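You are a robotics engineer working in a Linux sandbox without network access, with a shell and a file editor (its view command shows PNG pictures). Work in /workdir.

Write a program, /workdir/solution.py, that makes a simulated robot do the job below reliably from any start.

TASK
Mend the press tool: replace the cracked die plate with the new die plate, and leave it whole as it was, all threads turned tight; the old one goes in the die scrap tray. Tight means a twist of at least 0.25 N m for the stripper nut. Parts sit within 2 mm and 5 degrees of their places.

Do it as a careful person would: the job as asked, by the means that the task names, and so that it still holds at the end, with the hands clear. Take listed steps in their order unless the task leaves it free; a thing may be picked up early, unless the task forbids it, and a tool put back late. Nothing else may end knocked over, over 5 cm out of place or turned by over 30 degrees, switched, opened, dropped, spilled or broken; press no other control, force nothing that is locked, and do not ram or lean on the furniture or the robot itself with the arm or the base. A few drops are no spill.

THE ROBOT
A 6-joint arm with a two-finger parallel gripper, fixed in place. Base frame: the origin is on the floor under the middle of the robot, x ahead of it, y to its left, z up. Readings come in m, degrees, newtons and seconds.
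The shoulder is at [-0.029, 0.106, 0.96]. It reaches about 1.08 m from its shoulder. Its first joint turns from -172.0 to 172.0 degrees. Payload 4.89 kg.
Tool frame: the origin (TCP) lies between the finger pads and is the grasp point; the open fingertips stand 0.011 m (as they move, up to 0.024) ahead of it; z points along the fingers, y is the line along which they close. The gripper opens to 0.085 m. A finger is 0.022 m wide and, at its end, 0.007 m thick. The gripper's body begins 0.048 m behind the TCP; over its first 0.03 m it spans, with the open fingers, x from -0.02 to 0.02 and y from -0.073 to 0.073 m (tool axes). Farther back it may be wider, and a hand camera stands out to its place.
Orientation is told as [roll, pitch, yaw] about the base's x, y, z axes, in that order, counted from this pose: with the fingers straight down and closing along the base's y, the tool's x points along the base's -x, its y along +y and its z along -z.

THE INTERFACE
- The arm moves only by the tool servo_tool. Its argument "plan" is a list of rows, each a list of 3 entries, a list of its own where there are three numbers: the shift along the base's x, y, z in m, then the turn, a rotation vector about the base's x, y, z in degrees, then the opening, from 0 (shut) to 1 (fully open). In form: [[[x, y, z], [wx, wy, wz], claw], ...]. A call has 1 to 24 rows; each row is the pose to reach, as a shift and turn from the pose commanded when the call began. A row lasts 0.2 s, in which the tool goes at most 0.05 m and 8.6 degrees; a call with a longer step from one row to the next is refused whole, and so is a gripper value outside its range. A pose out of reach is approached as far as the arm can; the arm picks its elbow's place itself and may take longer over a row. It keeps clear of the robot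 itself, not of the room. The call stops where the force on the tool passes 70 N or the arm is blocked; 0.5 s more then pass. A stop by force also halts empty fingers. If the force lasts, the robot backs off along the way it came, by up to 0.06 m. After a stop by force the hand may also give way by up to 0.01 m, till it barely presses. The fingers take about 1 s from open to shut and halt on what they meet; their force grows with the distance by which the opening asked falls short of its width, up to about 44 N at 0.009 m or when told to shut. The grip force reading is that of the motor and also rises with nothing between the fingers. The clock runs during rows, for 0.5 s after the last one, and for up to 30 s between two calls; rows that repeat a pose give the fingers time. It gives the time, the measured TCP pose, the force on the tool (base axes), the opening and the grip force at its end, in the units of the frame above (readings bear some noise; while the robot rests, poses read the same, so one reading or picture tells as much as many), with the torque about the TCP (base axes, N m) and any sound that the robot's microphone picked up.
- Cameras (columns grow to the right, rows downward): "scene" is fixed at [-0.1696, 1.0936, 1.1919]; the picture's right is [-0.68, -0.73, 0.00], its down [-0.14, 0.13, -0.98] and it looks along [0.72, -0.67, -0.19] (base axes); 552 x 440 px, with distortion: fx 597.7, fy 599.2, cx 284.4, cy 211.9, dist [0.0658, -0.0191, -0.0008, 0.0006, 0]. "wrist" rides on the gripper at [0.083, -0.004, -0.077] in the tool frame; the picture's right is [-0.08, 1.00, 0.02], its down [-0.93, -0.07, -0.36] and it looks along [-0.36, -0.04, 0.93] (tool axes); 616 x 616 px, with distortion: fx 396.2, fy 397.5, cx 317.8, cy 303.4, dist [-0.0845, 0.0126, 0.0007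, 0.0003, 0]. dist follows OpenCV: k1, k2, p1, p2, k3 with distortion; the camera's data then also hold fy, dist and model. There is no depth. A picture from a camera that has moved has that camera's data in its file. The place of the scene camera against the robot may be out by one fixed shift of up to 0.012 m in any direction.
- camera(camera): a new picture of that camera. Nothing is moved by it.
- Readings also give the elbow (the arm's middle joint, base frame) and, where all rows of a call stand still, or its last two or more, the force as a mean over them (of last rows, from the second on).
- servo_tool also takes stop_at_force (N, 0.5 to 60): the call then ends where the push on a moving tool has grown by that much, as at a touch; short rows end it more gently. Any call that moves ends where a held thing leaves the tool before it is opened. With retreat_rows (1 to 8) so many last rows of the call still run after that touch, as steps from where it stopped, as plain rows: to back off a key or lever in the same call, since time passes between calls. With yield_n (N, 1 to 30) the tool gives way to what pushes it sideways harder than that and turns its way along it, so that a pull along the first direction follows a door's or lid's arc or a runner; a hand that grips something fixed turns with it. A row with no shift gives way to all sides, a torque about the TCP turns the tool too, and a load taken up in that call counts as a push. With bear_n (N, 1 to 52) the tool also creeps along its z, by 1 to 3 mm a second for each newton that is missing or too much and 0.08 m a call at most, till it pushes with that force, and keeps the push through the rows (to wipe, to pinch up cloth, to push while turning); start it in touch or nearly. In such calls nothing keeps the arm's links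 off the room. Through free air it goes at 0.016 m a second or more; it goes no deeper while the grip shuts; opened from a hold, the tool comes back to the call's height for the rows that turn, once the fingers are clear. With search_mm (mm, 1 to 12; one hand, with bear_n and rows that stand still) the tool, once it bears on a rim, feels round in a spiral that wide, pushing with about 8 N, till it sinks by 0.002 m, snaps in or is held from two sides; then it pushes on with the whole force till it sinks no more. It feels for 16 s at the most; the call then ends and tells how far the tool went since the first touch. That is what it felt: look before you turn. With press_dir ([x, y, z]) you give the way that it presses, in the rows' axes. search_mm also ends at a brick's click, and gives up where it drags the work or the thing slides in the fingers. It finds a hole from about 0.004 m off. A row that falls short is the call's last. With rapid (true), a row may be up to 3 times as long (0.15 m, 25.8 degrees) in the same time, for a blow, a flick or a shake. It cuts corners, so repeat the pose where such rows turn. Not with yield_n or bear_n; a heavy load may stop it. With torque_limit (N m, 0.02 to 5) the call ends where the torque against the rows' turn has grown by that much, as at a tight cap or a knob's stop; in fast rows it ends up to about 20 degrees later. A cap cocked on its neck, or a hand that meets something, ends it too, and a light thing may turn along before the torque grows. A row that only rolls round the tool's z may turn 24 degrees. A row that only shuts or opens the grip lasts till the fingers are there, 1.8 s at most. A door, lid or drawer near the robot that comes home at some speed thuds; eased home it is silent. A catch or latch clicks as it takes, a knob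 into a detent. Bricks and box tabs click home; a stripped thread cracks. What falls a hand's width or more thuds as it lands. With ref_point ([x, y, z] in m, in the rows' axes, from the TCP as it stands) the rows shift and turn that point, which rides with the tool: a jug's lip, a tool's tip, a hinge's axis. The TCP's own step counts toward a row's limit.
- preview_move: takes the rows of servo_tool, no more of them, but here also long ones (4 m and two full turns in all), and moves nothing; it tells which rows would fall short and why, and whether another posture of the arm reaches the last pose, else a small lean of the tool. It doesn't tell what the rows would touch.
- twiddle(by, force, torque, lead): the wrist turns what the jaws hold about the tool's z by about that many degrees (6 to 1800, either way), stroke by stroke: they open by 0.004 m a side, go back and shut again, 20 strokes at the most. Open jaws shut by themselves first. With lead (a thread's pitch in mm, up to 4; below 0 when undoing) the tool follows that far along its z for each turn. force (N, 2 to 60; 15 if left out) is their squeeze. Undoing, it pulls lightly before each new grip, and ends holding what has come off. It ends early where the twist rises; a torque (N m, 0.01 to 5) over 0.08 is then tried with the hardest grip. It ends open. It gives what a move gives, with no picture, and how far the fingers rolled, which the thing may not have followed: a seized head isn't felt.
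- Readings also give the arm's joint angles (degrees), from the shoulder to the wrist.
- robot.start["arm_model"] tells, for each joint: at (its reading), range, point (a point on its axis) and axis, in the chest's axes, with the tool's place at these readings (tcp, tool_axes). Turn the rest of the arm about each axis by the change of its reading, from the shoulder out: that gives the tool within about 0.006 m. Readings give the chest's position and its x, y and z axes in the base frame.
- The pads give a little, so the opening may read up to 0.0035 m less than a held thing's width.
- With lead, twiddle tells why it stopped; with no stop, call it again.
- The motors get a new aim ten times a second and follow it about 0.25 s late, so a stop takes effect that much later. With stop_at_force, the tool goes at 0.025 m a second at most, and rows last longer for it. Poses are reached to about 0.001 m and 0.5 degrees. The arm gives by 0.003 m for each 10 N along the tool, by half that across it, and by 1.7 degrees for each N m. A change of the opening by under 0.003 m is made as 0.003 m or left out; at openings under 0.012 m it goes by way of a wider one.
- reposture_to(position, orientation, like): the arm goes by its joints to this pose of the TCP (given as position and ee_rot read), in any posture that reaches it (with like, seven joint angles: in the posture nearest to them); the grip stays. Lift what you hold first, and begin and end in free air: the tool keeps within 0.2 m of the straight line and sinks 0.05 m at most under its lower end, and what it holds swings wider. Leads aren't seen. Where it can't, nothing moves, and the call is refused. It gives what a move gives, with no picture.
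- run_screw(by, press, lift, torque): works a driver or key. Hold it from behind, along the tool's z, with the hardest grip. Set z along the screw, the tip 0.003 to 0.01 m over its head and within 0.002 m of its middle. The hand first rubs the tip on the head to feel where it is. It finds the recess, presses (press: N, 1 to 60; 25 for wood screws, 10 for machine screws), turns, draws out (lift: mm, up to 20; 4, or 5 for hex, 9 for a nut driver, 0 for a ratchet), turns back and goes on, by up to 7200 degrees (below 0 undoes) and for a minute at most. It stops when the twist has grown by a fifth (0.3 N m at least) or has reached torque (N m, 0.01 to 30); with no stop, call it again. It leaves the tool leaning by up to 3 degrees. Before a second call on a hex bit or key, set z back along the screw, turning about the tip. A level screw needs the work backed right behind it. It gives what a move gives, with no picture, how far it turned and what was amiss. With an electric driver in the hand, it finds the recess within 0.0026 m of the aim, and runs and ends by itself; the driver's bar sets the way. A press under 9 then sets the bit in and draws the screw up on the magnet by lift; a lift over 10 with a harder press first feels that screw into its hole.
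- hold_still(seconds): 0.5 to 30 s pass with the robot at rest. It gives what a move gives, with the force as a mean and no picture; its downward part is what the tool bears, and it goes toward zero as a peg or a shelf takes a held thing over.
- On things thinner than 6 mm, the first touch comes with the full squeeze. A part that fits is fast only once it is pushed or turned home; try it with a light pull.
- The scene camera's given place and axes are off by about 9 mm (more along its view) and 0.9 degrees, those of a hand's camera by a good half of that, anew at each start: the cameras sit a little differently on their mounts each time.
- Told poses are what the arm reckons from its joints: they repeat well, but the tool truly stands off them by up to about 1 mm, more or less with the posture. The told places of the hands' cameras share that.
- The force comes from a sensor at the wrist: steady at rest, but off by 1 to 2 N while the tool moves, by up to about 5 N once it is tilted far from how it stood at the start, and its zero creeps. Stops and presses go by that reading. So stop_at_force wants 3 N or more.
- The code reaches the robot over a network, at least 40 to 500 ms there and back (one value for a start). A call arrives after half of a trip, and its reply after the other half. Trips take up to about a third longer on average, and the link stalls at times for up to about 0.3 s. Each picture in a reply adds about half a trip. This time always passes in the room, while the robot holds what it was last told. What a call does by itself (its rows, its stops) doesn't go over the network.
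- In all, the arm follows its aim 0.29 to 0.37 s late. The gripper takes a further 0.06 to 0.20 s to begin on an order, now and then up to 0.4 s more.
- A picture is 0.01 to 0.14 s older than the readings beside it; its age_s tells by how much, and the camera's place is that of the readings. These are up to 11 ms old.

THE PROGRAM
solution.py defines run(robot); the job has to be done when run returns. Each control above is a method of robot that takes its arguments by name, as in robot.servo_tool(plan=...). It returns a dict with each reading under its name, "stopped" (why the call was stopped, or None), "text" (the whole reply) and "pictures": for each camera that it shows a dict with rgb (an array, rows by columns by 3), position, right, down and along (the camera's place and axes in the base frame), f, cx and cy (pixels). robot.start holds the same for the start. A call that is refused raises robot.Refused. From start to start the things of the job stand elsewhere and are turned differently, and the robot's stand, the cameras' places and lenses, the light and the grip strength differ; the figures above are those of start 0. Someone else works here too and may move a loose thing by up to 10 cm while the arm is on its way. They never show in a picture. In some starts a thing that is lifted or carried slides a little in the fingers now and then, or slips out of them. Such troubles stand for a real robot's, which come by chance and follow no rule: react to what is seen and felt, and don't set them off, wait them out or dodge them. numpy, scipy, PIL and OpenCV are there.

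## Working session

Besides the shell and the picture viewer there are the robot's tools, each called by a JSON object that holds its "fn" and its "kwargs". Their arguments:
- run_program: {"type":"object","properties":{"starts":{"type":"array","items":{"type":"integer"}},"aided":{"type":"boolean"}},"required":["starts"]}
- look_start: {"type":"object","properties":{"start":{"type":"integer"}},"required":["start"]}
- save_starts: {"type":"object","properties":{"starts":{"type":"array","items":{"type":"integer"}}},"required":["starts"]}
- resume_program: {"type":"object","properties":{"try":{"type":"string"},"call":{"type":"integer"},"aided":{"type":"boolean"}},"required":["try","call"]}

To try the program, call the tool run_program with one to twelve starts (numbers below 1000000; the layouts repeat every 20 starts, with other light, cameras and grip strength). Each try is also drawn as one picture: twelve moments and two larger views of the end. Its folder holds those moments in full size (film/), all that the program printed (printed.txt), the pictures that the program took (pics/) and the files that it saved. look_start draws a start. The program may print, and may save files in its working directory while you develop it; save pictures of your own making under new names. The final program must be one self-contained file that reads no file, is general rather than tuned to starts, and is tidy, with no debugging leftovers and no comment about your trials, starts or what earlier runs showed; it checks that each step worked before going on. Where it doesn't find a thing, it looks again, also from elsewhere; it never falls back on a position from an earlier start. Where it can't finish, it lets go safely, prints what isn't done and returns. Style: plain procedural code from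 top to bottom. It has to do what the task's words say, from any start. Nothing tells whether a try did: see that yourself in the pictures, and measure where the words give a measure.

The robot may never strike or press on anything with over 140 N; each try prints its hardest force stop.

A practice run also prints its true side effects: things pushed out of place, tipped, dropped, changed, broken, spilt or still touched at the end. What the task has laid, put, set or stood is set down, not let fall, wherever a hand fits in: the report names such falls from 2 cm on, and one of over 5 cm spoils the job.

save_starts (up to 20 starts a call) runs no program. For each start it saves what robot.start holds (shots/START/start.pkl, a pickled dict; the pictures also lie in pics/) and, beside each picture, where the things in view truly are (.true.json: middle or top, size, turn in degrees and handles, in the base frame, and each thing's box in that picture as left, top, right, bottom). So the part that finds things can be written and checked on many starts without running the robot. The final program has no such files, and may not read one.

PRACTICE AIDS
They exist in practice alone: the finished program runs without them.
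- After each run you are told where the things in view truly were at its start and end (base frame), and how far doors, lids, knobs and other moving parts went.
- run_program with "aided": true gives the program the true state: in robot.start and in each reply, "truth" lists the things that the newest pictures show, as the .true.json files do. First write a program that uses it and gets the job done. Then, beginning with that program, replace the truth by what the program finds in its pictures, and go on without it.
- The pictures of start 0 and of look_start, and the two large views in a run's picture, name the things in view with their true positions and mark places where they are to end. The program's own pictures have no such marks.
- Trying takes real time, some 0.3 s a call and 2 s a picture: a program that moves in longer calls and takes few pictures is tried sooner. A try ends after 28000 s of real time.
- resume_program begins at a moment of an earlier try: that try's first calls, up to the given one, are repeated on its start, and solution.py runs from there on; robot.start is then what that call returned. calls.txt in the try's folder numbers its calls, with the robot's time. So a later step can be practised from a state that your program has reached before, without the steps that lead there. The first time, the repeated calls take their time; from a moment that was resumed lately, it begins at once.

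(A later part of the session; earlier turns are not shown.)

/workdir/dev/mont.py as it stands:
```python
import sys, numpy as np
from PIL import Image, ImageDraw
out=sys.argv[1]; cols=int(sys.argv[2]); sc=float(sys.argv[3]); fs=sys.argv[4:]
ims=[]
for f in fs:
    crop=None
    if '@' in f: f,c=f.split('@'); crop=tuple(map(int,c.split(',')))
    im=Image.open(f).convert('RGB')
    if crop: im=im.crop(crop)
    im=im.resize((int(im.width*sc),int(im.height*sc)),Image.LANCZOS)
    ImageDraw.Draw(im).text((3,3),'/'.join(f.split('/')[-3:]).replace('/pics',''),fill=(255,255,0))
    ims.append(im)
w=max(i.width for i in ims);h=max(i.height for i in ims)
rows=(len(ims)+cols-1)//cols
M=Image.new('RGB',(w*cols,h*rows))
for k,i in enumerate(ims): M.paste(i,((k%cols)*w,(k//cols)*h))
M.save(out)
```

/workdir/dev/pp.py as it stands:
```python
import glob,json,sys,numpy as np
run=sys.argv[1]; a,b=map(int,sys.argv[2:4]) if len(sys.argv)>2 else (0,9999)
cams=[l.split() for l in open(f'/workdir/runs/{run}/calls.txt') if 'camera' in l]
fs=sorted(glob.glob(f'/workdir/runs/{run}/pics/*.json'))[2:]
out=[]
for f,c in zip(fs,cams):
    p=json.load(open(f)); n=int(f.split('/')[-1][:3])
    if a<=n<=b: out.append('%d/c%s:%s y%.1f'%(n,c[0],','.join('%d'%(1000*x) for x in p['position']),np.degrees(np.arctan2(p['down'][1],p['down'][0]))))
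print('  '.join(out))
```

{"fn": "run_program", "kwargs": {"starts": [224,225,226,227,228,229,230,231,232,233,234,235], "aided": false}}

```text
start 224: the program ran to its end; ended at 1522 s after 504 calls; force stops 0; side effects: none; picture: runs/038_start224/film.png
truly, at the start (base frame, m): new die plate middle [0.584, -0.229, 0.744], turned 62.0 degrees; strip guide plate middle [0.77, 0.1, 0.775], turned -85.0 degrees; stripper plate middle [0.77, 0.1, 0.783], turned -85.0 degrees; stop collar middle [0.763, 0.173, 0.783], turned -85.0 degrees; stop collar middle [0.777, 0.027, 0.783], turned -85.0 degrees; punch bolster middle [0.77, 0.1, 0.819], turned -85.0 degrees; stripper nut middle [0.767, 0.129, 0.796], turned -85.0 degrees; stripper nut middle [0.773, 0.071, 0.796], turned -85.0 degrees; cracked die plate middle [0.77, 0.1, 0.764], turned -85.0 degrees; die scrap tray top [0.723, -0.149, 0.741], turned -83.0 degrees; die shoe middle [0.77, 0.1, 0.783], turned -85.0 degrees
truly, at the end (base frame, m): new die plate middle [0.77, 0.1, 0.764], turned 95.0 degrees; strip guide plate middle [0.77, 0.1, 0.775], turned -85.0 degrees; stripper plate middle [0.77, 0.1, 0.783], turned -85.0 degrees; stop collar middle [0.763, 0.173, 0.783], turned -85.0 degrees; stop collar middle [0.776, 0.027, 0.783], turned -84.0 degrees; punch bolster middle [0.77, 0.1, 0.819], turned -85.0 degrees; stripper nut middle [0.767, 0.129, 0.796], turned -101.0 degrees; stripper nut middle [0.772, 0.071, 0.796], turned -119.0 degrees; cracked die plate middle [0.724, -0.15, 0.748], turned -84.0 degrees; die scrap tray top [0.723, -0.149, 0.741], turned -83.0 degrees; die scrap tray middle [0.723, -0.149, 0.754], turned -83.0 degrees; die shoe middle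 [0.77, 0.1, 0.783], turned -85.0 degrees; leaflet middle [1.094, 0.013, 0.862], turned -95.0 degrees
The left nut is tight: it took 0.34 N m.
The right nut is tight: it took 0.36 N m.
The press tool is mended and the cracked die plate is in the scrap tray.

start 225: the program ran to its end; ended at 1571 s after 490 calls; force stops 0; side effects: none; picture: runs/038_start225/film.png
truly, at the start (base frame, m): new die plate middle [0.626, -0.204, 0.745], turned -142.0 degrees; strip guide plate middle [0.718, -0.315, 0.776], turned -164.0 degrees; stripper plate middle [0.718, -0.315, 0.784], turned -164.0 degrees; stop collar middle [0.788, -0.296, 0.784], turned -164.0 degrees; stop collar middle [0.649, -0.335, 0.784], turned -164.0 degrees; punch bolster middle [0.718, -0.315, 0.82], turned -164.0 degrees; stripper nut middle [0.746, -0.307, 0.797], turned -164.0 degrees; stripper nut middle [0.691, -0.323, 0.797], turned -164.0 degrees; cracked die plate middle [0.718, -0.315, 0.766], turned -164.0 degrees; die scrap tray top [0.515, -0.482, 0.743], turned -37.0 degrees; die scrap tray middle [0.515, -0.482, 0.755], turned -37.0 degrees
truly, at the end (base frame, m): new die plate middle [0.718, -0.315, 0.766], turned -164.0 degrees; strip guide plate middle [0.719, -0.315, 0.776], turned -164.0 degrees; stripper plate middle [0.719, -0.315, 0.784], turned -164.0 degrees; stop collar middle [0.788, -0.296, 0.784], turned -164.0 degrees; stop collar middle [0.649, -0.335, 0.784], turned -164.0 degrees; punch bolster middle [0.719, -0.315, 0.82], turned -165.0 degrees; stripper nut middle [0.746, -0.307, 0.797], turned 74.0 degrees; stripper nut middle [0.691, -0.323, 0.797], turned 70.0 degrees; cracked die plate middle [0.515, -0.482, 0.749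], turned 143.0 degrees; die scrap tray top [0.515, -0.482, 0.743], turned -37.0 degrees; die scrap tray middle [0.515, -0.482, 0.755], turned -37.0 degrees; die shoe middle [0.719, -0.315, 0.784], turned -164.0 degrees
The left nut is tight: it took 0.38 N m.
The right nut is tight: it took 0.38 N m.
The press tool is mended and the cracked die plate is in the scrap tray.

start 226: the program ran to its end; ended at 1497 s after 419 calls; force stops 0; side effects: none; picture: runs/038_start226/film.png
truly, at the start (base frame, m): new die plate middle [0.545, 0.368, 0.753], turned 98.0 degrees; strip guide plate middle [0.646, 0.43, 0.788], turned -75.0 degrees; stripper plate middle [0.646, 0.43, 0.797], turned -75.0 degrees; stop collar middle [0.625, 0.511, 0.797], turned -75.0 degrees; stop collar middle [0.667, 0.35, 0.797], turned -75.0 degrees; punch bolster middle [0.646, 0.43, 0.838], turned -75.0 degrees; stripper nut middle [0.638, 0.462, 0.812], turned -75.0 degrees; stripper nut middle [0.655, 0.398, 0.812], turned -75.0 degrees; cracked die plate middle [0.646, 0.43, 0.776], turned -75.0 degrees; die scrap tray top [0.677, 0.137, 0.749], turned 108.0 degrees; die shoe middle [0.646, 0.43, 0.797], turned -75.0 degrees
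truly, at the end (base frame, m): new die plate middle [0.647, 0.43, 0.776], turned 104.0 degrees; strip guide plate middle [0.647, 0.43, 0.788], turned -75.0 degrees; stripper plate middle [0.647, 0.43, 0.797], turned -76.0 degrees; stop collar middle [0.626, 0.511, 0.797], turned -76.0 degrees; stop collar middle [0.667, 0.35, 0.797], turned -76.0 degrees; punch bolster middle [0.647, 0.43, 0.838], turned -76.0 degrees; stripper nut middle [0.639, 0.462, 0.812], turned -77.0 degrees; stripper nut middle [0.655, 0.398, 0.812], turned -72.0 degrees; cracked die plate middle [0.678, 0.135, 0.757], turned -72.0 degrees; die scrap tray top [0.677, 0.137, 0.749], turned 108.0 degrees; die scrap tray middle [0.677, 0.137, 0.763], turned 108.0 degrees; die shoe middle [0.647, 0.43, 0.797], turned -76.0 degrees; leaflet middle [0.97, 0.455, 0.869], turned -88.0 degrees
The left nut is tight: it took 0.38 N m.
The right nut is tight: it took 0.37 N m.
The press tool is mended and the cracked die plate is in the scrap tray.

start 227: the program ran to its end; ended at 1421 s after 429 calls; force stops 0; side effects: none; picture: runs/038_start227/film.png
truly, at the start (base frame, m): new die plate middle [0.608, -0.255, 0.741], turned -78.0 degrees; strip guide plate middle [0.787, 0.109, 0.776], turned -102.0 degrees; stripper plate middle [0.787, 0.109, 0.785], turned -102.0 degrees; stop collar middle [0.804, 0.189, 0.785], turned -102.0 degrees; stop collar middle [0.77, 0.03, 0.785], turned -102.0 degrees; punch bolster middle [0.787, 0.109, 0.825], turned -102.0 degrees; stripper nut middle [0.794, 0.141, 0.799], turned -102.0 degrees; stripper nut middle [0.78, 0.078, 0.799], turned -102.0 degrees; cracked die plate middle [0.787, 0.109, 0.764], turned -102.0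 degrees; die scrap tray top [0.835, -0.193, 0.738], turned -65.0 degrees; die shoe middle [0.787, 0.109, 0.785], turned -102.0 degrees
truly, at the end (base frame, m): new die plate middle [0.786, 0.11, 0.764], turned -102.0 degrees; strip guide plate middle [0.786, 0.11, 0.776], turned -103.0 degrees; stripper plate middle [0.786, 0.11, 0.785], turned -103.0 degrees; stop collar middle [0.803, 0.189, 0.785], turned -102.0 degrees; stop collar middle [0.768, 0.03, 0.785], turned -102.0 degrees; punch bolster middle [0.786, 0.11, 0.825], turned -102.0 degrees; stripper nut middle [0.793, 0.141, 0.799], turned -171.0 degrees; stripper nut middle [0.779, 0.078, 0.799], turned -81.0 degrees; cracked die plate middle [0.835, -0.193, 0.746], turned -65.0 degrees; die scrap tray top [0.835, -0.193, 0.738], turned -65.0 degrees; die scrap tray middle [0.835, -0.193, 0.753], turned -65.0 degrees; die shoe middle [0.786, 0.11, 0.785], turned -102.0 degrees; leaflet middle [1.027, 0.142, 0.868], turned -103.0 degrees
The left nut is tight: it took 0.45 N m.
The right nut is tight: it took 0.43 N m.
The press tool is mended and the cracked die plate is in the scrap tray.

start 228: the program ran to its end; ended at 1652 s after 469 calls; force stops 0; side effects: none; picture: runs/038_start228/film.png
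truly, at the start (base frame, m): new die plate middle [0.574, 0.295, 0.745], turned -92.0 degrees; strip guide plate middle [0.67, 0.455, 0.776], turned -103.0 degrees; stripper plate middle [0.67, 0.455, 0.785], turned -103.0 degrees; stop collar middle [0.687, 0.527, 0.785], turned -103.0 degrees; stop collar middle [0.654, 0.382, 0.785], turned -103.0 degrees; punch bolster middle [0.67, 0.455, 0.821], turned -103.0 degrees; stripper nut middle [0.677, 0.483, 0.798], turned -103.0 degrees; stripper nut middle [0.664, 0.426, 0.798], turned -103.0 degrees; cracked die plate middle [0.67, 0.455, 0.766], turned -103.0 degrees; die scrap tray top [0.603, 0.053, 0.743], turned 74.0 degrees
truly, at the end (base frame, m): new die plate middle [0.67, 0.454, 0.766], turned -103.0 degrees; strip guide plate middle [0.67, 0.454, 0.776], turned -103.0 degrees; stripper plate middle [0.67, 0.455, 0.785], turned -103.0 degrees; stop collar middle [0.687, 0.527, 0.785], turned -103.0 degrees; stop collar middle [0.654, 0.382, 0.785], turned -103.0 degrees; punch bolster middle [0.671, 0.455, 0.821], turned -103.0 degrees; stripper nut middle [0.677, 0.483, 0.798], turned 0.0 degrees; stripper nut middle [0.664, 0.426, 0.798], turned -3.0 degrees; cracked die plate middle [0.604, 0.055, 0.749], turned -106.0 degrees; die scrap tray top [0.603, 0.053, 0.743], turned 74.0 degrees; die scrap tray middle [0.603, 0.053, 0.757], turned 74.0 degrees; die shoe middle [0.67, 0.455, 0.785], turned -103.0 degrees
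The cracked die plate: it slipped out of the fingers.
The left nut is tight: it took 0.36 N m.
The right nut is tight: it took 0.38 N m.
The press tool is mended and the cracked die plate is in the scrap tray.

start 229: the program ran to its end; ended at 1748 s after 469 calls; force stops 0; side effects: none; picture: runs/038_start229/film.png
truly, at the start (base frame, m): new die plate middle [0.448, 0.388, 0.741], turned 137.0 degrees; strip guide plate middle [0.54, 0.57, 0.774], turned -70.0 degrees; stripper plate middle [0.54, 0.57, 0.784], turned -70.0 degrees; stop collar middle [0.513, 0.645, 0.784], turned -70.0 degrees; stop collar middle [0.567, 0.495, 0.784], turned -70.0 degrees; punch bolster middle [0.54, 0.57, 0.823], turned -70.0 degrees; stripper nut middle [0.529, 0.6, 0.798], turned -70.0 degrees; stripper nut middle [0.551, 0.54, 0.798], turned -70.0 degrees; cracked die plate middle [0.54, 0.57, 0.763], turned -70.0 degrees; die scrap tray top [0.637, 0.317, 0.737], turned -62.0 degrees
truly, at the end (base frame, m): new die plate middle [0.54, 0.57, 0.763], turned 110.0 degrees; strip guide plate middle [0.54, 0.57, 0.774], turned -70.0 degrees; stripper plate middle [0.54, 0.57, 0.784], turned -70.0 degrees; stop collar middle [0.513, 0.645, 0.784], turned -70.0 degrees; stop collar middle [0.567, 0.495, 0.784], turned -70.0 degrees; punch bolster middle [0.54, 0.57, 0.823], turned -70.0 degrees; stripper nut middle [0.529, 0.6, 0.798], turned -38.0 degrees; stripper nut middle [0.551, 0.54, 0.798], turned -44.0 degrees; cracked die plate middle [0.637, 0.318, 0.745], turned -62.0 degrees; die scrap tray top [0.637, 0.317, 0.737], turned -62.0 degrees; die scrap tray middle [0.637, 0.317, 0.751], turned -62.0 degrees; die shoe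 middle [0.54, 0.57, 0.784], turned -70.0 degrees; leaflet middle [0.719, 0.678, 0.864], turned -83.0 degrees
The left nut is tight: it took 0.36 N m.
The right nut is tight: it took 0.42 N m.
The press tool is mended and the cracked die plate is in the scrap tray.

start 230: the program ran to its end; ended at 1753 s after 496 calls; force stops 0; side effects: none; picture: runs/038_start230/film.png
truly, at the start (base frame, m): new die plate middle [0.677, 0.037, 0.755], turned -65.0 degrees; strip guide plate middle [0.792, 0.258, 0.786], turned -112.0 degrees; stripper plate middle [0.792, 0.258, 0.794], turned -112.0 degrees; stop collar middle [0.819, 0.326, 0.794], turned -112.0 degrees; stop collar middle [0.766, 0.19, 0.794], turned -112.0 degrees; punch bolster middle [0.792, 0.258, 0.83], turned -112.0 degrees; stripper nut middle [0.803, 0.285, 0.807], turned -112.0 degrees; stripper nut middle [0.782, 0.231, 0.807], turned -112.0 degrees; cracked die plate middle [0.792, 0.258, 0.776], turned -112.0 degrees; die scrap tray top [0.841, -0.078, 0.752], turned -117.0 degrees; die shoe middle [0.792, 0.258, 0.794], turned -112.0 degrees
truly, at the end (base frame, m): new die plate middle [0.792, 0.257, 0.776], turned -112.0 degrees; strip guide plate middle [0.792, 0.257, 0.786], turned -112.0 degrees; stripper plate middle [0.792, 0.257, 0.794], turned -112.0 degrees; stop collar middle [0.819, 0.325, 0.794], turned -112.0 degrees; stop collar middle [0.765, 0.19, 0.794], turned -112.0 degrees; punch bolster middle [0.792, 0.257, 0.83], turned -112.0 degrees; stripper nut middle [0.803, 0.284, 0.807], turned 71.0 degrees; stripper nut middle [0.781, 0.23, 0.807], turned -43.0 degrees; cracked die plate middle [0.843, -0.079, 0.759], turned -117.0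 degrees; die scrap tray top [0.841, -0.078, 0.752], turned -117.0 degrees; die scrap tray middle [0.841, -0.078, 0.765], turned -117.0 degrees; die shoe middle [0.792, 0.257, 0.794], turned -112.0 degrees; leaflet middle [1.049, 0.292, 0.882], turned -91.0 degrees
The stripper plate: the fingers did not shut on it.
The left nut is tight: it took 0.40 N m.
The right nut is tight: it took 0.41 N m.
The press tool is mended and the cracked die plate is in the scrap tray.

start 231: the program ran to its end; ended at 1509 s after 474 calls; force stops 0; side effects: none; picture: runs/038_start231/film.png
truly, at the start (base frame, m): new die plate middle [0.523, 0.167, 0.745], turned 155.0 degrees; strip guide plate middle [0.575, 0.557, 0.779], turned -82.0 degrees; stripper plate middle [0.575, 0.557, 0.788], turned -82.0 degrees; stop collar middle [0.564, 0.636, 0.788], turned -82.0 degrees; stop collar middle [0.586, 0.479, 0.788], turned -82.0 degrees; punch bolster middle [0.575, 0.557, 0.826], turned -82.0 degrees; stripper nut middle [0.571, 0.589, 0.802], turned -82.0 degrees; stripper nut middle [0.58, 0.526, 0.802], turned -82.0 degrees; cracked die plate middle [0.575, 0.557, 0.768], turned -82.0 degrees; die scrap tray top [0.699, 0.338, 0.742], turned -66.0 degrees
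truly, at the end (base frame, m): new die plate middle [0.575, 0.557, 0.768], turned 98.0 degrees; strip guide plate middle [0.574, 0.557, 0.779], turned -82.0 degrees; stripper plate middle [0.575, 0.557, 0.788], turned -82.0 degrees; stop collar middle [0.564, 0.636, 0.788], turned -82.0 degrees; stop collar middle [0.585, 0.479, 0.788], turned -82.0 degrees; punch bolster middle [0.575, 0.557, 0.826], turned -82.0 degrees; stripper nut middle [0.57, 0.588, 0.802], turned 35.0 degrees; stripper nut middle [0.579, 0.526, 0.802], turned -139.0 degrees; cracked die plate middle [0.7, 0.338, 0.749], turned -65.0 degrees; die scrap tray top [0.699, 0.338, 0.742], turned -66.0 degrees; die scrap tray middle [0.699, 0.338, 0.756], turned -66.0 degrees; die shoe middle [0.575, 0.557, 0.788], turned -82.0 degrees; leaflet middle [0.921, 0.58, 0.863], turned -84.0 degrees
The new die plate: the fingers did not shut on it.
The guide plate: it slipped out of the fingers.
The left nut is tight: it took 0.38 N m.
The right nut is tight: it took 0.41 N m.
The press tool is mended and the cracked die plate is in the scrap tray.

start 232: the program ran to its end; ended at 1572 s after 445 calls; force stops 0; side effects: none; picture: runs/038_start232/film.png
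truly, at the start (base frame, m): new die plate middle [0.569, 0.249, 0.743], turned -147.0 degrees; strip guide plate middle [0.753, 0.285, 0.776], turned -92.0 degrees; stripper plate middle [0.753, 0.285, 0.784], turned -92.0 degrees; stop collar middle [0.756, 0.361, 0.784], turned -92.0 degrees; stop collar middle [0.75, 0.209, 0.784], turned -92.0 degrees; punch bolster middle [0.753, 0.285, 0.821], turned -92.0 degrees; stripper nut middle [0.754, 0.315, 0.798], turned -92.0 degrees; stripper nut middle [0.752, 0.255, 0.798], turned -92.0 degrees; cracked die plate middle [0.753, 0.285, 0.765], turned -92.0 degrees; die scrap tray top [0.699, 0.044, 0.741], turned -114.0 degrees; die scrap tray middle [0.699, 0.044, 0.755], turned -114.0 degrees
truly, at the end (base frame, m): new die plate middle [0.753, 0.285, 0.765], turned -93.0 degrees; strip guide plate middle [0.753, 0.285, 0.776], turned -93.0 degrees; stripper plate middle [0.753, 0.285, 0.784], turned -93.0 degrees; stop collar middle [0.756, 0.361, 0.784], turned -92.0 degrees; stop collar middle [0.75, 0.209, 0.784], turned -92.0 degrees; punch bolster middle [0.753, 0.285, 0.821], turned -92.0 degrees; stripper nut middle [0.754, 0.315, 0.798], turned -90.0 degrees; stripper nut middle [0.752, 0.254, 0.798], turned 52.0 degrees; cracked die plate middle [0.7, 0.042, 0.748], turned -114.0 degrees; die scrap tray top [0.7, 0.044, 0.741], turned -114.0 degrees; die scrap tray middle [0.7, 0.044, 0.755], turned -114.0 degrees; die shoe middle [0.753, 0.285, 0.784], turned -92.0 degrees
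The left nut is tight: it took 0.39 N m.
The right nut is tight: it took 0.38 N m.
The press tool is mended and the cracked die plate is in the scrap tray.

start 233: the program ran to its end; ended at 1840 s after 564 calls; force stops 0; side effects: none; picture: runs/038_start233/film.png
truly, at the start (base frame, m): new die plate middle [0.632, 0.087, 0.753], turned 172.0 degrees; strip guide plate middle [0.746, 0.374, 0.785], turned -104.0 degrees; stripper plate middle [0.746, 0.374, 0.794], turned -104.0 degrees; stop collar middle [0.764, 0.449, 0.794], turned -104.0 degrees; stop collar middle [0.728, 0.3, 0.794], turned -104.0 degrees; punch bolster middle [0.746, 0.374, 0.832], turned -104.0 degrees; stripper nut middle [0.753, 0.404, 0.808], turned -104.0 degrees; stripper nut middle [0.739, 0.345, 0.808], turned -104.0 degrees; cracked die plate middle [0.746, 0.374, 0.775], turned -104.0 degrees; die scrap tray top [0.778, 0.055, 0.75], turned -91.0 degrees; die scrap tray middle [0.778, 0.055, 0.763], turned -91.0 degrees
truly, at the end (base frame, m): new die plate middle [0.746, 0.374, 0.775], turned -104.0 degrees; strip guide plate middle [0.746, 0.374, 0.785], turned -104.0 degrees; stripper plate middle [0.746, 0.374, 0.794], turned -104.0 degrees; stop collar middle [0.764, 0.449, 0.794], turned -104.0 degrees; stop collar middle [0.728, 0.3, 0.794], turned -104.0 degrees; punch bolster middle [0.746, 0.374, 0.832], turned -104.0 degrees; stripper nut middle [0.753, 0.404, 0.808], turned -76.0 degrees; stripper nut middle [0.739, 0.345, 0.808], turned -28.0 degrees; cracked die plate middle [0.778, 0.056, 0.757], turned -91.0 degrees; die scrap tray top [0.778, 0.056, 0.75], turned -91.0 degrees; die scrap tray middle [0.778, 0.056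, 0.763], turned -91.0 degrees; die shoe middle [0.746, 0.374, 0.794], turned -104.0 degrees; leaflet middle [1.027, 0.328, 0.878], turned -90.0 degrees
The guide plate: it slipped out of the fingers.
The left nut is tight: it took 0.39 N m.
The right nut is tight: it took 0.39 N m.
The press tool is mended and the cracked die plate is in the scrap tray.

start 234: the program ran to its end; ended at 1600 s after 492 calls; force stops 0; side effects: none; picture: runs/038_start234/film.png
truly, at the start (base frame, m): new die plate middle [0.543, -0.02, 0.751], turned -7.0 degrees; strip guide plate middle [0.767, 0.192, 0.786], turned -108.0 degrees; stripper plate middle [0.767, 0.192, 0.795], turned -108.0 degrees; stop collar middle [0.792, 0.269, 0.795], turned -108.0 degrees; stop collar middle [0.741, 0.115, 0.795], turned -108.0 degrees; punch bolster middle [0.767, 0.192, 0.835], turned -108.0 degrees; stripper nut middle [0.777, 0.222, 0.81], turned -108.0 degrees; stripper nut middle [0.757, 0.161, 0.81], turned -108.0 degrees; cracked die plate middle [0.767, 0.192, 0.774], turned -108.0 degrees
truly, at the end (base frame, m): new die plate middle [0.767, 0.192, 0.774], turned 72.0 degrees; strip guide plate middle [0.767, 0.192, 0.786], turned -108.0 degrees; stripper plate middle [0.767, 0.192, 0.795], turned -109.0 degrees; stop collar middle [0.792, 0.269, 0.795], turned -108.0 degrees; stop collar middle [0.741, 0.115, 0.795], turned -108.0 degrees; punch bolster middle [0.767, 0.192, 0.835], turned -108.0 degrees; stripper nut middle [0.777, 0.223, 0.81], turned 23.0 degrees; stripper nut middle [0.757, 0.161, 0.81], turned 32.0 degrees; cracked die plate middle [0.716, -0.084, 0.755], turned -87.0 degrees; die scrap tray top [0.716, -0.084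, 0.748], turned -87.0 degrees; die scrap tray middle [0.716, -0.084, 0.761], turned -87.0 degrees; die shoe middle [0.767, 0.192, 0.795], turned -108.0 degrees; leaflet middle [1.047, 0.181, 0.884], turned -89.0 degrees
The left nut is tight: it took 0.39 N m.
The right nut is tight: it took 0.40 N m.
The cracked die plate: the fingers met something on the way.
The press tool is mended and the cracked die plate is in the scrap tray.

start 235: the program ran to its end; ended at 1749 s after 486 calls; force stops 0; side effects: none; picture: runs/038_start235/film.png
truly, at the start (base frame, m): new die plate middle [0.683, 0.281, 0.738], turned -40.0 degrees; strip guide plate middle [0.804, 0.446, 0.773], turned -78.0 degrees; stripper plate middle [0.804, 0.446, 0.782], turned -78.0 degrees; stop collar middle [0.787, 0.527, 0.782], turned -78.0 degrees; stop collar middle [0.821, 0.365, 0.782], turned -78.0 degrees; punch bolster middle [0.804, 0.446, 0.823], turned -78.0 degrees; stripper nut middle [0.797, 0.478, 0.797], turned -78.0 degrees; stripper nut middle [0.811, 0.414, 0.797], turned -78.0 degrees; cracked die plate middle [0.804, 0.446, 0.761], turned -78.0 degrees; die scrap tray top [0.845, 0.149, 0.734], turned -84.0 degrees
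truly, at the end (base frame, m): new die plate middle [0.804, 0.446, 0.761], turned -78.0 degrees; strip guide plate middle [0.804, 0.446, 0.773], turned -78.0 degrees; stripper plate middle [0.804, 0.446, 0.782], turned -78.0 degrees; stop collar middle [0.787, 0.527, 0.782], turned -78.0 degrees; stop collar middle [0.821, 0.365, 0.782], turned -78.0 degrees; punch bolster middle [0.804, 0.446, 0.823], turned -78.0 degrees; stripper nut middle [0.797, 0.478, 0.797], turned -135.0 degrees; stripper nut middle [0.811, 0.414, 0.797], turned -131.0 degrees; cracked die plate middle [0.846, 0.149, 0.741], turned -84.0 degrees; die scrap tray top [0.845, 0.149, 0.734], turned -84.0 degrees; die scrap tray middle [0.845, 0.149, 0.747], turned -84.0 degrees; die shoe middle [0.804, 0.446, 0.782], turned -78.0 degrees; leaflet middle [1.061, 0.486, 0.87], turned -86.0 degrees
The left nut is tight: it took 0.38 N m.
The right nut is tight: it took 0.46 N m.
The press tool is mended and the cracked die plate is in the scrap tray.
```

```bash
cd /workdir && cmp solution.py dev/final_v8.py
```

```text
(no output)
```

View /workdir/runs/038_start233/film.png

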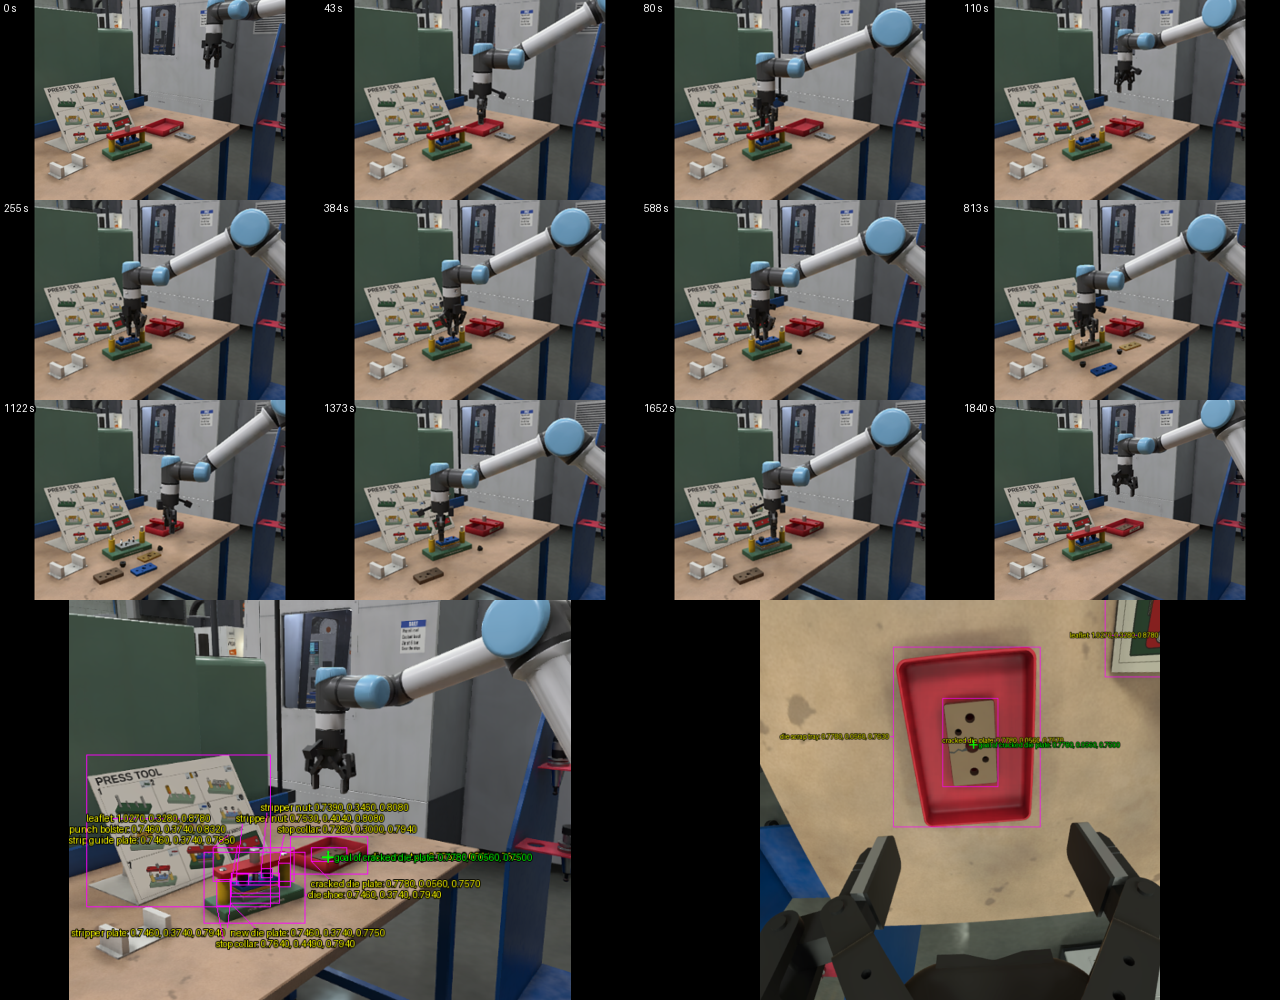

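{"fn": "run_program", "kwargs": {"starts": [236,237,238,239,240,241,242,243], "aided": false}}

```text
start 236: the program ran to its end; ended at 1610 s after 464 calls; force stops 0; side effects: none; picture: runs/039_start236/film.png
truly, at the start (base frame, m): new die plate middle [0.624, -0.004, 0.752], turned 121.0 degrees; strip guide plate middle [0.772, 0.141, 0.785], turned -102.0 degrees; stripper plate middle [0.772, 0.141, 0.794], turned -102.0 degrees; stop collar middle [0.788, 0.218, 0.794], turned -102.0 degrees; stop collar middle [0.756, 0.064, 0.794], turned -102.0 degrees; punch bolster middle [0.772, 0.141, 0.833], turned -102.0 degrees; stripper nut middle [0.778, 0.172, 0.808], turned -102.0 degrees; stripper nut middle [0.766, 0.111, 0.808], turned -102.0 degrees; cracked die plate middle [0.772, 0.141, 0.774], turned -102.0 degrees; die scrap tray top [0.824, -0.117, 0.749], turned -118.0 degrees; die shoe middle [0.772, 0.141, 0.794], turned -102.0 degrees
truly, at the end (base frame, m): new die plate middle [0.772, 0.141, 0.774], turned 78.0 degrees; strip guide plate middle [0.772, 0.141, 0.785], turned -102.0 degrees; stripper plate middle [0.772, 0.142, 0.794], turned -102.0 degrees; stop collar middle [0.787, 0.218, 0.794], turned -102.0 degrees; stop collar middle [0.756, 0.064, 0.794], turned -102.0 degrees; punch bolster middle [0.772, 0.141, 0.833], turned -102.0 degrees; stripper nut middle [0.778, 0.172, 0.808], turned -121.0 degrees; stripper nut middle [0.765, 0.111, 0.808], turned 1.0 degrees; cracked die plate middle [0.825, -0.117, 0.756], turned -118.0 degrees; die scrap tray top [0.824, -0.117, 0.749], turned -118.0 degrees; die scrap tray middle [0.824, -0.117, 0.764], turned -118.0 degrees; die shoe middle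 [0.772, 0.141, 0.794], turned -102.0 degrees; leaflet middle [1.008, 0.175, 0.87], turned -120.0 degrees
The left nut is tight: it took 0.39 N m.
The right nut is tight: it took 0.42 N m.
The press tool is mended and the cracked die plate is in the scrap tray.

start 237: the program ran to its end; ended at 1508 s after 472 calls; force stops 0; side effects: none; picture: runs/039_start237/film.png
truly, at the start (base frame, m): new die plate middle [0.671, 0.046, 0.748], turned 178.0 degrees; strip guide plate middle [0.78, 0.444, 0.779], turned -98.0 degrees; stripper plate middle [0.78, 0.444, 0.787], turned -98.0 degrees; stop collar middle [0.79, 0.515, 0.787], turned -98.0 degrees; stop collar middle [0.769, 0.373, 0.787], turned -98.0 degrees; punch bolster middle [0.78, 0.444, 0.822], turned -98.0 degrees; stripper nut middle [0.784, 0.472, 0.8], turned -98.0 degrees; stripper nut middle [0.776, 0.415, 0.8], turned -98.0 degrees; cracked die plate middle [0.78, 0.444, 0.769], turned -98.0 degrees; die scrap tray top [0.627, 0.357, 0.746], turned 90.0 degrees; die scrap tray middle [0.627, 0.357, 0.759], turned 90.0 degrees; die shoe middle [0.78, 0.444, 0.787], turned -98.0 degrees
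truly, at the end (base frame, m): new die plate middle [0.778, 0.443, 0.769], turned -98.0 degrees; strip guide plate middle [0.778, 0.443, 0.779], turned -98.0 degrees; stripper plate middle [0.778, 0.443, 0.787], turned -98.0 degrees; stop collar middle [0.788, 0.514, 0.787], turned -98.0 degrees; stop collar middle [0.768, 0.372, 0.787], turned -98.0 degrees; punch bolster middle [0.778, 0.443, 0.822], turned -98.0 degrees; stripper nut middle [0.782, 0.471, 0.8], turned -15.0 degrees; stripper nut middle [0.774, 0.415, 0.8], turned -65.0 degrees; cracked die plate middle [0.626, 0.356, 0.752], turned -89.0 degrees; die scrap tray top [0.627, 0.357, 0.746], turned 90.0 degrees; die scrap tray middle [0.627, 0.357, 0.759], turned 90.0 degrees; die shoe middle [0.778, 0.443, 0.787], turned -98.0 degrees
The left nut is tight: it took 0.36 N m.
The right nut is tight: it took 0.61 N m.
The press tool is mended and the cracked die plate is in the scrap tray.

start 238: the program ran to its end; ended at 1831 s after 550 calls; force stops 0; side effects: none; picture: runs/039_start238/film.png
truly, at the start (base frame, m): new die plate middle [0.676, 0.349, 0.747], turned -59.0 degrees; strip guide plate middle [0.792, 0.483, 0.779], turned -77.0 degrees; stripper plate middle [0.792, 0.483, 0.788], turned -77.0 degrees; stop collar middle [0.776, 0.557, 0.788], turned -77.0 degrees; stop collar middle [0.808, 0.41, 0.788], turned -77.0 degrees; punch bolster middle [0.792, 0.483, 0.825], turned -77.0 degrees; stripper nut middle [0.785, 0.512, 0.801], turned -77.0 degrees; stripper nut middle [0.798, 0.454, 0.801], turned -77.0 degrees; cracked die plate middle [0.792, 0.483, 0.769], turned -77.0 degrees; die scrap tray top [0.915, 0.168, 0.744], turned -85.0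 degrees
truly, at the end (base frame, m): new die plate middle [0.792, 0.483, 0.769], turned -77.0 degrees; strip guide plate middle [0.792, 0.483, 0.779], turned -78.0 degrees; stripper plate middle [0.792, 0.484, 0.788], turned -78.0 degrees; stop collar middle [0.776, 0.557, 0.788], turned -78.0 degrees; stop collar middle [0.808, 0.41, 0.788], turned -78.0 degrees; punch bolster middle [0.792, 0.484, 0.825], turned -78.0 degrees; stripper nut middle [0.786, 0.513, 0.801], turned 63.0 degrees; stripper nut middle [0.799, 0.454, 0.801], turned 78.0 degrees; cracked die plate middle [0.915, 0.169, 0.751], turned -84.0 degrees; die scrap tray top [0.915, 0.168, 0.744], turned -85.0 degrees; die scrap tray middle [0.915, 0.168, 0.757], turned -85.0 degrees; die shoe middle [0.792, 0.483, 0.788], turned -78.0 degrees; leaflet middle [1.142, 0.528, 0.864], turned -95.0 degrees
The left nut is tight: it took 0.33 N m.
The right nut is tight: it took 0.33 N m.
The press tool is mended and the cracked die plate is in the scrap tray.

start 239: the program ran to its end; ended at 1589 s after 479 calls; force stops 0; side effects: none; picture: runs/039_start239/film.png
truly, at the start (base frame, m): new die plate middle [0.588, 0.348, 0.742], turned -71.0 degrees; strip guide plate middle [0.659, 0.523, 0.774], turned -65.0 degrees; stripper plate middle [0.659, 0.523, 0.782], turned -65.0 degrees; stop collar middle [0.628, 0.59, 0.782], turned -65.0 degrees; stop collar middle [0.691, 0.455, 0.782], turned -65.0 degrees; punch bolster middle [0.659, 0.523, 0.818], turned -65.0 degrees; stripper nut middle [0.647, 0.55, 0.795], turned -65.0 degrees; stripper nut middle [0.672, 0.496, 0.795], turned -65.0 degrees; cracked die plate middle [0.659, 0.523, 0.763], turned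 -65.0 degrees; die scrap tray top [0.757, 0.213, 0.739], turned -101.0 degrees; die scrap tray middle [0.757, 0.213, 0.752], turned -101.0 degrees; die shoe middle [0.659, 0.523, 0.782], turned -65.0 degrees
truly, at the end (base frame, m): new die plate middle [0.659, 0.523, 0.763], turned -65.0 degrees; strip guide plate middle [0.659, 0.523, 0.774], turned -65.0 degrees; stripper plate middle [0.659, 0.523, 0.782], turned -65.0 degrees; stop collar middle [0.628, 0.59, 0.782], turned -65.0 degrees; stop collar middle [0.69, 0.455, 0.782], turned -65.0 degrees; punch bolster middle [0.659, 0.523, 0.818], turned -65.0 degrees; stripper nut middle [0.646, 0.55, 0.795], turned 18.0 degrees; stripper nut middle [0.671, 0.496, 0.795], turned -8.0 degrees; cracked die plate middle [0.759, 0.214, 0.746], turned -101.0 degrees; die scrap tray top [0.759, 0.213, 0.739], turned -101.0 degrees; die scrap tray middle [0.759, 0.213, 0.752], turned -101.0 degrees; die shoe middle [0.659, 0.523, 0.782], turned -65.0 degrees
The guide plate: the fingers did not shut on it.
The left nut is tight: it took 0.40 N m.
The right nut is tight: it took 0.41 N m.
The press tool is mended and the cracked die plate is in the scrap tray.

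start 240: the program ran to its end; ended at 1630 s after 420 calls; force stops 0; side effects: none; picture: runs/039_start240/film.png
truly, at the start (base frame, m): new die plate middle [0.66, 0.2, 0.749], turned -97.0 degrees; strip guide plate middle [0.754, 0.397, 0.78], turned -103.0 degrees; stripper plate middle [0.754, 0.397, 0.789], turned -103.0 degrees; stop collar middle [0.771, 0.47, 0.789], turned -103.0 degrees; stop collar middle [0.737, 0.325, 0.789], turned -103.0 degrees; punch bolster middle [0.754, 0.397, 0.825], turned -103.0 degrees; stripper nut middle [0.761, 0.426, 0.802], turned -103.0 degrees; stripper nut middle [0.748, 0.369, 0.802], turned -103.0 degrees; cracked die plate middle [0.754, 0.397, 0.77], turned -103.0 degrees; die scrap tray top [0.806, 0.095, 0.746], turned -101.0 degrees
truly, at the end (base frame, m): new die plate middle [0.754, 0.397, 0.77], turned -103.0 degrees; strip guide plate middle [0.754, 0.397, 0.78], turned -103.0 degrees; stripper plate middle [0.754, 0.397, 0.789], turned -103.0 degrees; stop collar middle [0.771, 0.47, 0.789], turned -103.0 degrees; stop collar middle [0.737, 0.325, 0.789], turned -103.0 degrees; punch bolster middle [0.754, 0.397, 0.825], turned -103.0 degrees; stripper nut middle [0.761, 0.426, 0.802], turned 21.0 degrees; stripper nut middle [0.747, 0.368, 0.802], turned 21.0 degrees; cracked die plate middle [0.808, 0.098, 0.753], turned -101.0 degrees; die scrap tray top [0.806, 0.095, 0.746], turned -101.0 degrees; die scrap tray middle [0.806, 0.095, 0.759], turned -101.0 degrees; die shoe middle [0.754, 0.397, 0.789], turned -103.0 degrees; leaflet middle [1.012, 0.383, 0.877], turned -86.0 degrees
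The left nut is tight: it took 0.36 N m.
The right nut is tight: it took 0.42 N m.
The press tool is mended and the cracked die plate is in the scrap tray.

start 241: the program ran to its end; ended at 1676 s after 498 calls; force stops 0; side effects: none; picture: runs/039_start241/film.png
truly, at the start (base frame, m): new die plate middle [0.584, 0.145, 0.746], turned -143.0 degrees; strip guide plate middle [0.694, 0.372, 0.779], turned -92.0 degrees; stripper plate middle [0.694, 0.372, 0.787], turned -92.0 degrees; stop collar middle [0.697, 0.449, 0.788], turned -92.0 degrees; stop collar middle [0.692, 0.296, 0.788], turned -92.0 degrees; punch bolster middle [0.694, 0.372, 0.825], turned -92.0 degrees; stripper nut middle [0.695, 0.403, 0.801], turned -92.0 degrees; stripper nut middle [0.693, 0.342, 0.801], turned -92.0 degrees; cracked die plate middle [0.694, 0.372, 0.768], turned -92.0 degrees; die scrap tray top [0.807, 0.07, 0.744], turned -80.0 degrees; die scrap tray middle [0.807, 0.07, 0.758], turned -80.0 degrees
truly, at the end (base frame, m): new die plate middle [0.694, 0.372, 0.768], turned -92.0 degrees; strip guide plate middle [0.694, 0.372, 0.779], turned -93.0 degrees; stripper plate middle [0.694, 0.372, 0.787], turned -92.0 degrees; stop collar middle [0.697, 0.449, 0.788], turned -92.0 degrees; stop collar middle [0.692, 0.295, 0.788], turned -92.0 degrees; punch bolster middle [0.694, 0.372, 0.825], turned -92.0 degrees; stripper nut middle [0.695, 0.403, 0.801], turned -24.0 degrees; stripper nut middle [0.693, 0.342, 0.801], turned -118.0 degrees; cracked die plate middle [0.808, 0.072, 0.75], turned -80.0 degrees; die scrap tray top [0.808, 0.07, 0.744], turned -80.0 degrees; die scrap tray middle [0.808, 0.07, 0.758],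 turned -80.0 degrees; die shoe middle [0.694, 0.372, 0.788], turned -92.0 degrees; leaflet middle [0.957, 0.44, 0.883], turned -96.0 degrees
The left nut is tight: it took 0.42 N m.
The right nut is tight: it took 0.40 N m.
The press tool is mended and the cracked die plate is in the scrap tray.

start 242: the program ran to its end; ended at 1618 s after 433 calls; force stops 0; side effects: none; picture: runs/039_start242/film.png
truly, at the start (base frame, m): new die plate middle [0.67, 0.284, 0.746], turned 89.0 degrees; strip guide plate middle [0.802, 0.381, 0.781], turned -97.0 degrees; stripper plate middle [0.802, 0.381, 0.791], turned -97.0 degrees; stop collar middle [0.812, 0.465, 0.791], turned -97.0 degrees; stop collar middle [0.792, 0.298, 0.791], turned -97.0 degrees; punch bolster middle [0.802, 0.381, 0.832], turned -97.0 degrees; stripper nut middle [0.806, 0.414, 0.806], turned -97.0 degrees; stripper nut middle [0.798, 0.348, 0.806], turned -97.0 degrees; cracked die plate middle [0.802, 0.381, 0.769], turned -97.0 degrees; die scrap tray top [0.88, 0.107, 0.742], turned -59.0 degrees
truly, at the end (base frame, m): new die plate middle [0.799, 0.381, 0.769], turned 83.0 degrees; strip guide plate middle [0.799, 0.381, 0.781], turned -97.0 degrees; stripper plate middle [0.799, 0.381, 0.791], turned -97.0 degrees; stop collar middle [0.809, 0.464, 0.791], turned -97.0 degrees; stop collar middle [0.789, 0.297, 0.791], turned -97.0 degrees; punch bolster middle [0.799, 0.381, 0.832], turned -97.0 degrees; stripper nut middle [0.803, 0.414, 0.806], turned -104.0 degrees; stripper nut middle [0.795, 0.348, 0.806], turned -84.0 degrees; cracked die plate middle [0.881, 0.107, 0.75], turned -59.0 degrees; die scrap tray top [0.88, 0.107, 0.742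], turned -59.0 degrees; die scrap tray middle [0.88, 0.107, 0.755], turned -59.0 degrees; die shoe middle [0.799, 0.381, 0.791], turned -97.0 degrees; leaflet middle [1.045, 0.469, 0.868], turned -106.0 degrees
The left nut is tight: it took 0.36 N m.
The right nut is tight: it took 0.41 N m.
The press tool is mended and the cracked die plate is in the scrap tray.

start 243: the program ran to its end; ended at 1708 s after 478 calls; force stops 0; side effects: none; picture: runs/039_start243/film.png
truly, at the start (base frame, m): new die plate middle [0.677, -0.014, 0.756], turned 81.0 degrees; strip guide plate middle [0.879, 0.129, 0.791], turned -93.0 degrees; stripper plate middle [0.879, 0.129, 0.8], turned -93.0 degrees; stop collar middle [0.882, 0.211, 0.8], turned -93.0 degrees; stop collar middle [0.875, 0.046, 0.8], turned -93.0 degrees; punch bolster middle [0.879, 0.129, 0.841], turned -93.0 degrees; stripper nut middle [0.88, 0.161, 0.815], turned -93.0 degrees; stripper nut middle [0.877, 0.096, 0.815], turned -93.0 degrees; cracked die plate middle [0.879, 0.129, 0.779], turned -93.0 degrees; die scrap tray top [0.696, -0.18, 0.752], turned -174.0 degrees
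truly, at the end (base frame, m): new die plate middle [0.879, 0.128, 0.779], turned 88.0 degrees; strip guide plate middle [0.879, 0.128, 0.791], turned -93.0 degrees; stripper plate middle [0.879, 0.128, 0.8], turned -93.0 degrees; stop collar middle [0.882, 0.211, 0.8], turned -92.0 degrees; stop collar middle [0.875, 0.046, 0.8], turned -92.0 degrees; punch bolster middle [0.879, 0.128, 0.841], turned -93.0 degrees; stripper nut middle [0.88, 0.161, 0.815], turned -136.0 degrees; stripper nut middle [0.877, 0.096, 0.815], turned 14.0 degrees; cracked die plate middle [0.694, -0.18, 0.76], turned 6.0 degrees; die scrap tray top [0.696, -0.18, 0.752], turned -174.0 degrees; die scrap tray middle [0.696, -0.18, 0.765], turned -174.0 degrees; die shoe middle [0.879, 0.128, 0.8], turned -92.0 degrees
The left nut is tight: it took 0.39 N m.
The right nut is tight: it took 0.38 N m.
The press tool is mended and the cracked die plate is in the scrap tray.
```

```bash
cd /workdir; cmp solution.py runs/039_start243/solution.py && cmp solution.py runs/038_start224/solution.py && echo same
python - <<'E'
import glob,json,numpy as np,subprocess
fs=[]
for run in ('038_start230','038_start231','038_start234','039_start239'):
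    g=sorted(glob.glob(f'/workdir/runs/{run}/pics/*wrist.json')); P=[np.array(json.load(open(f))['position']) for f in g]
    for i in range(len(g)-1):
        d=P[i+1]-P[i]
        if np.linalg.norm(d-[0,0,.05])<.008: fs+=[g[i][:-4]+'png',g[i+1][:-4]+'png']
print(len(fs)); subprocess.run(['python','dev/mont.py','dev/m.png','4','0.45']+fs)
E
```

```text
same
14
```

View /workdir/dev/m.png

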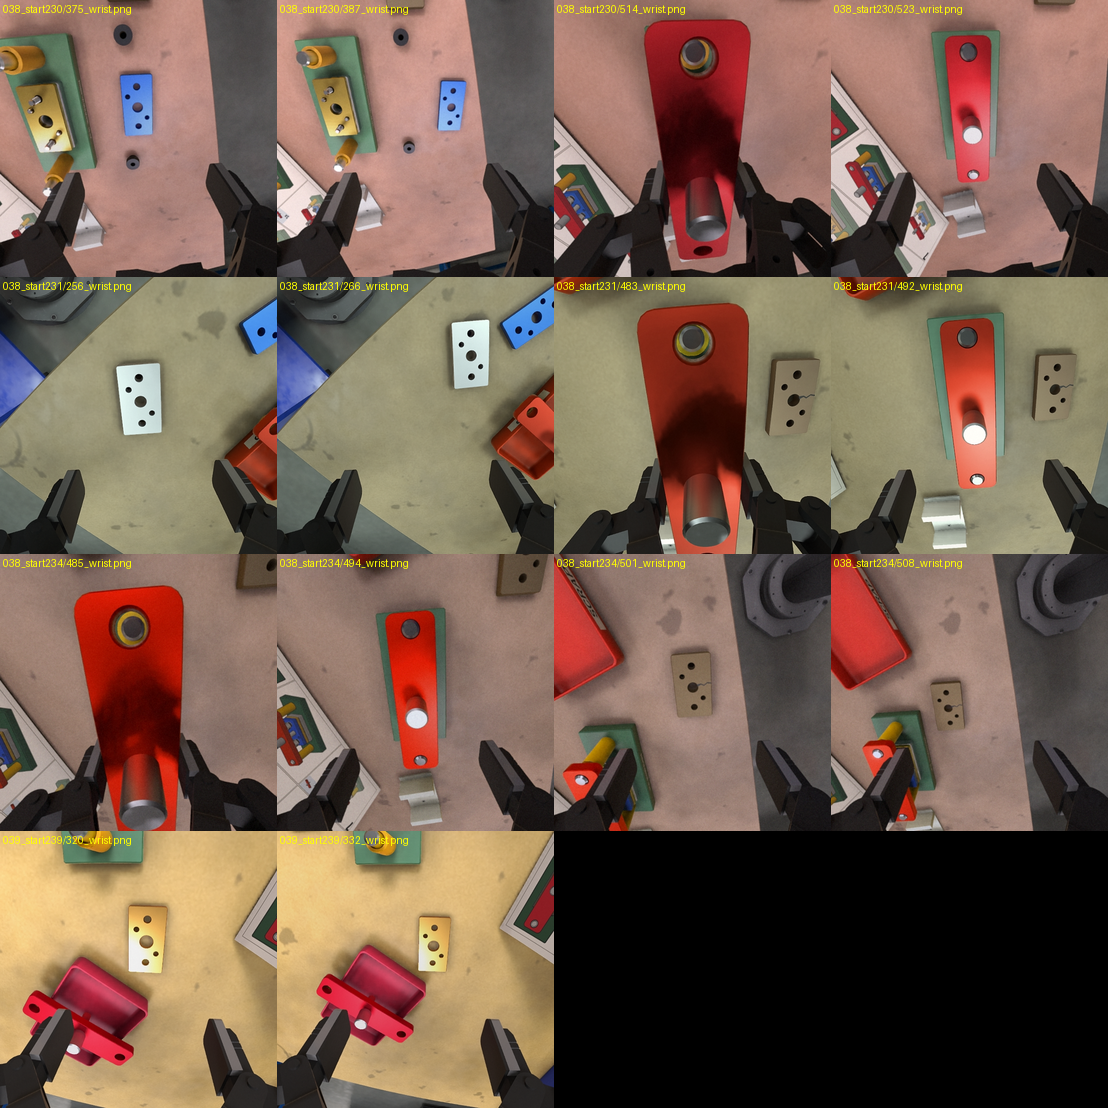

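```bash
cd /workdir && python dev/pp.py 039_start239 235 375; sed -n 276,292p runs/039_start239/calls.txt | tr '\n' ';'; P=runs/039_start239/pics; python dev/mont.py dev/m.png 3 0.6 $P/320_wrist.png $P/332_wrist.png $(ls $P/*wrist.png | awk -F/ '{n=substr($NF,1,3)+0; if(n>332&&n<360)print}' | head -7)
```

```text
238/c200:584,395,981 y118.5  240/c202:672,314,1011 y30.5  242/c204:693,447,1002 y118.5  251/c212:693,446,867 y118.4  255/c216:819,297,855 y118.8  265/c226:751,446,981 y-61.3  268/c229:417,599,1011 y62.5  271/c231:694,447,1001 y118.9  277/c237:693,447,854 y118.4  281/c241:516,633,854 y118.3  290/c250:517,631,981 y118.4  293/c252:693,447,1001 y118.9  295/c254:613,269,980 y112.4  303/c262:613,268,834 y112.4  306/c265:692,448,906 y118.1  316/c275:692,446,1002 y118.3  320/c278:752,446,981 y-61.8  332/c290:753,447,1031 y-62.1  334/c292:740,414,982 y-61.7  338/c295:740,130,1011 y82.8  340/c297:677,227,1031 y-7.0  343/c300:693,447,1001 y118.7  346/c303:775,431,981 y-60.6  354/c311:777,431,834 y-61.5  358/c315:626,597,905 y-61.8  369/c325:694,446,1000 y118.4  371/c327:586,397,982 y118.6
276 865.2 s servo_tool;277 867.9 s servo_tool;278 868.0 s camera;279 869.8 s servo_tool;280 873.1 s servo_tool;281 875.6 s servo_tool;282 876.8 s servo_tool;283 877.9 s servo_tool;284 879.0 s servo_tool;285 881.2 s servo_tool;286 883.5 s servo_tool;287 886.3 s servo_tool;288 888.0 s servo_tool;289 890.8 s servo_tool;290 890.9 s camera;291 904.1 s servo_tool;292 904.2 s camera;
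```

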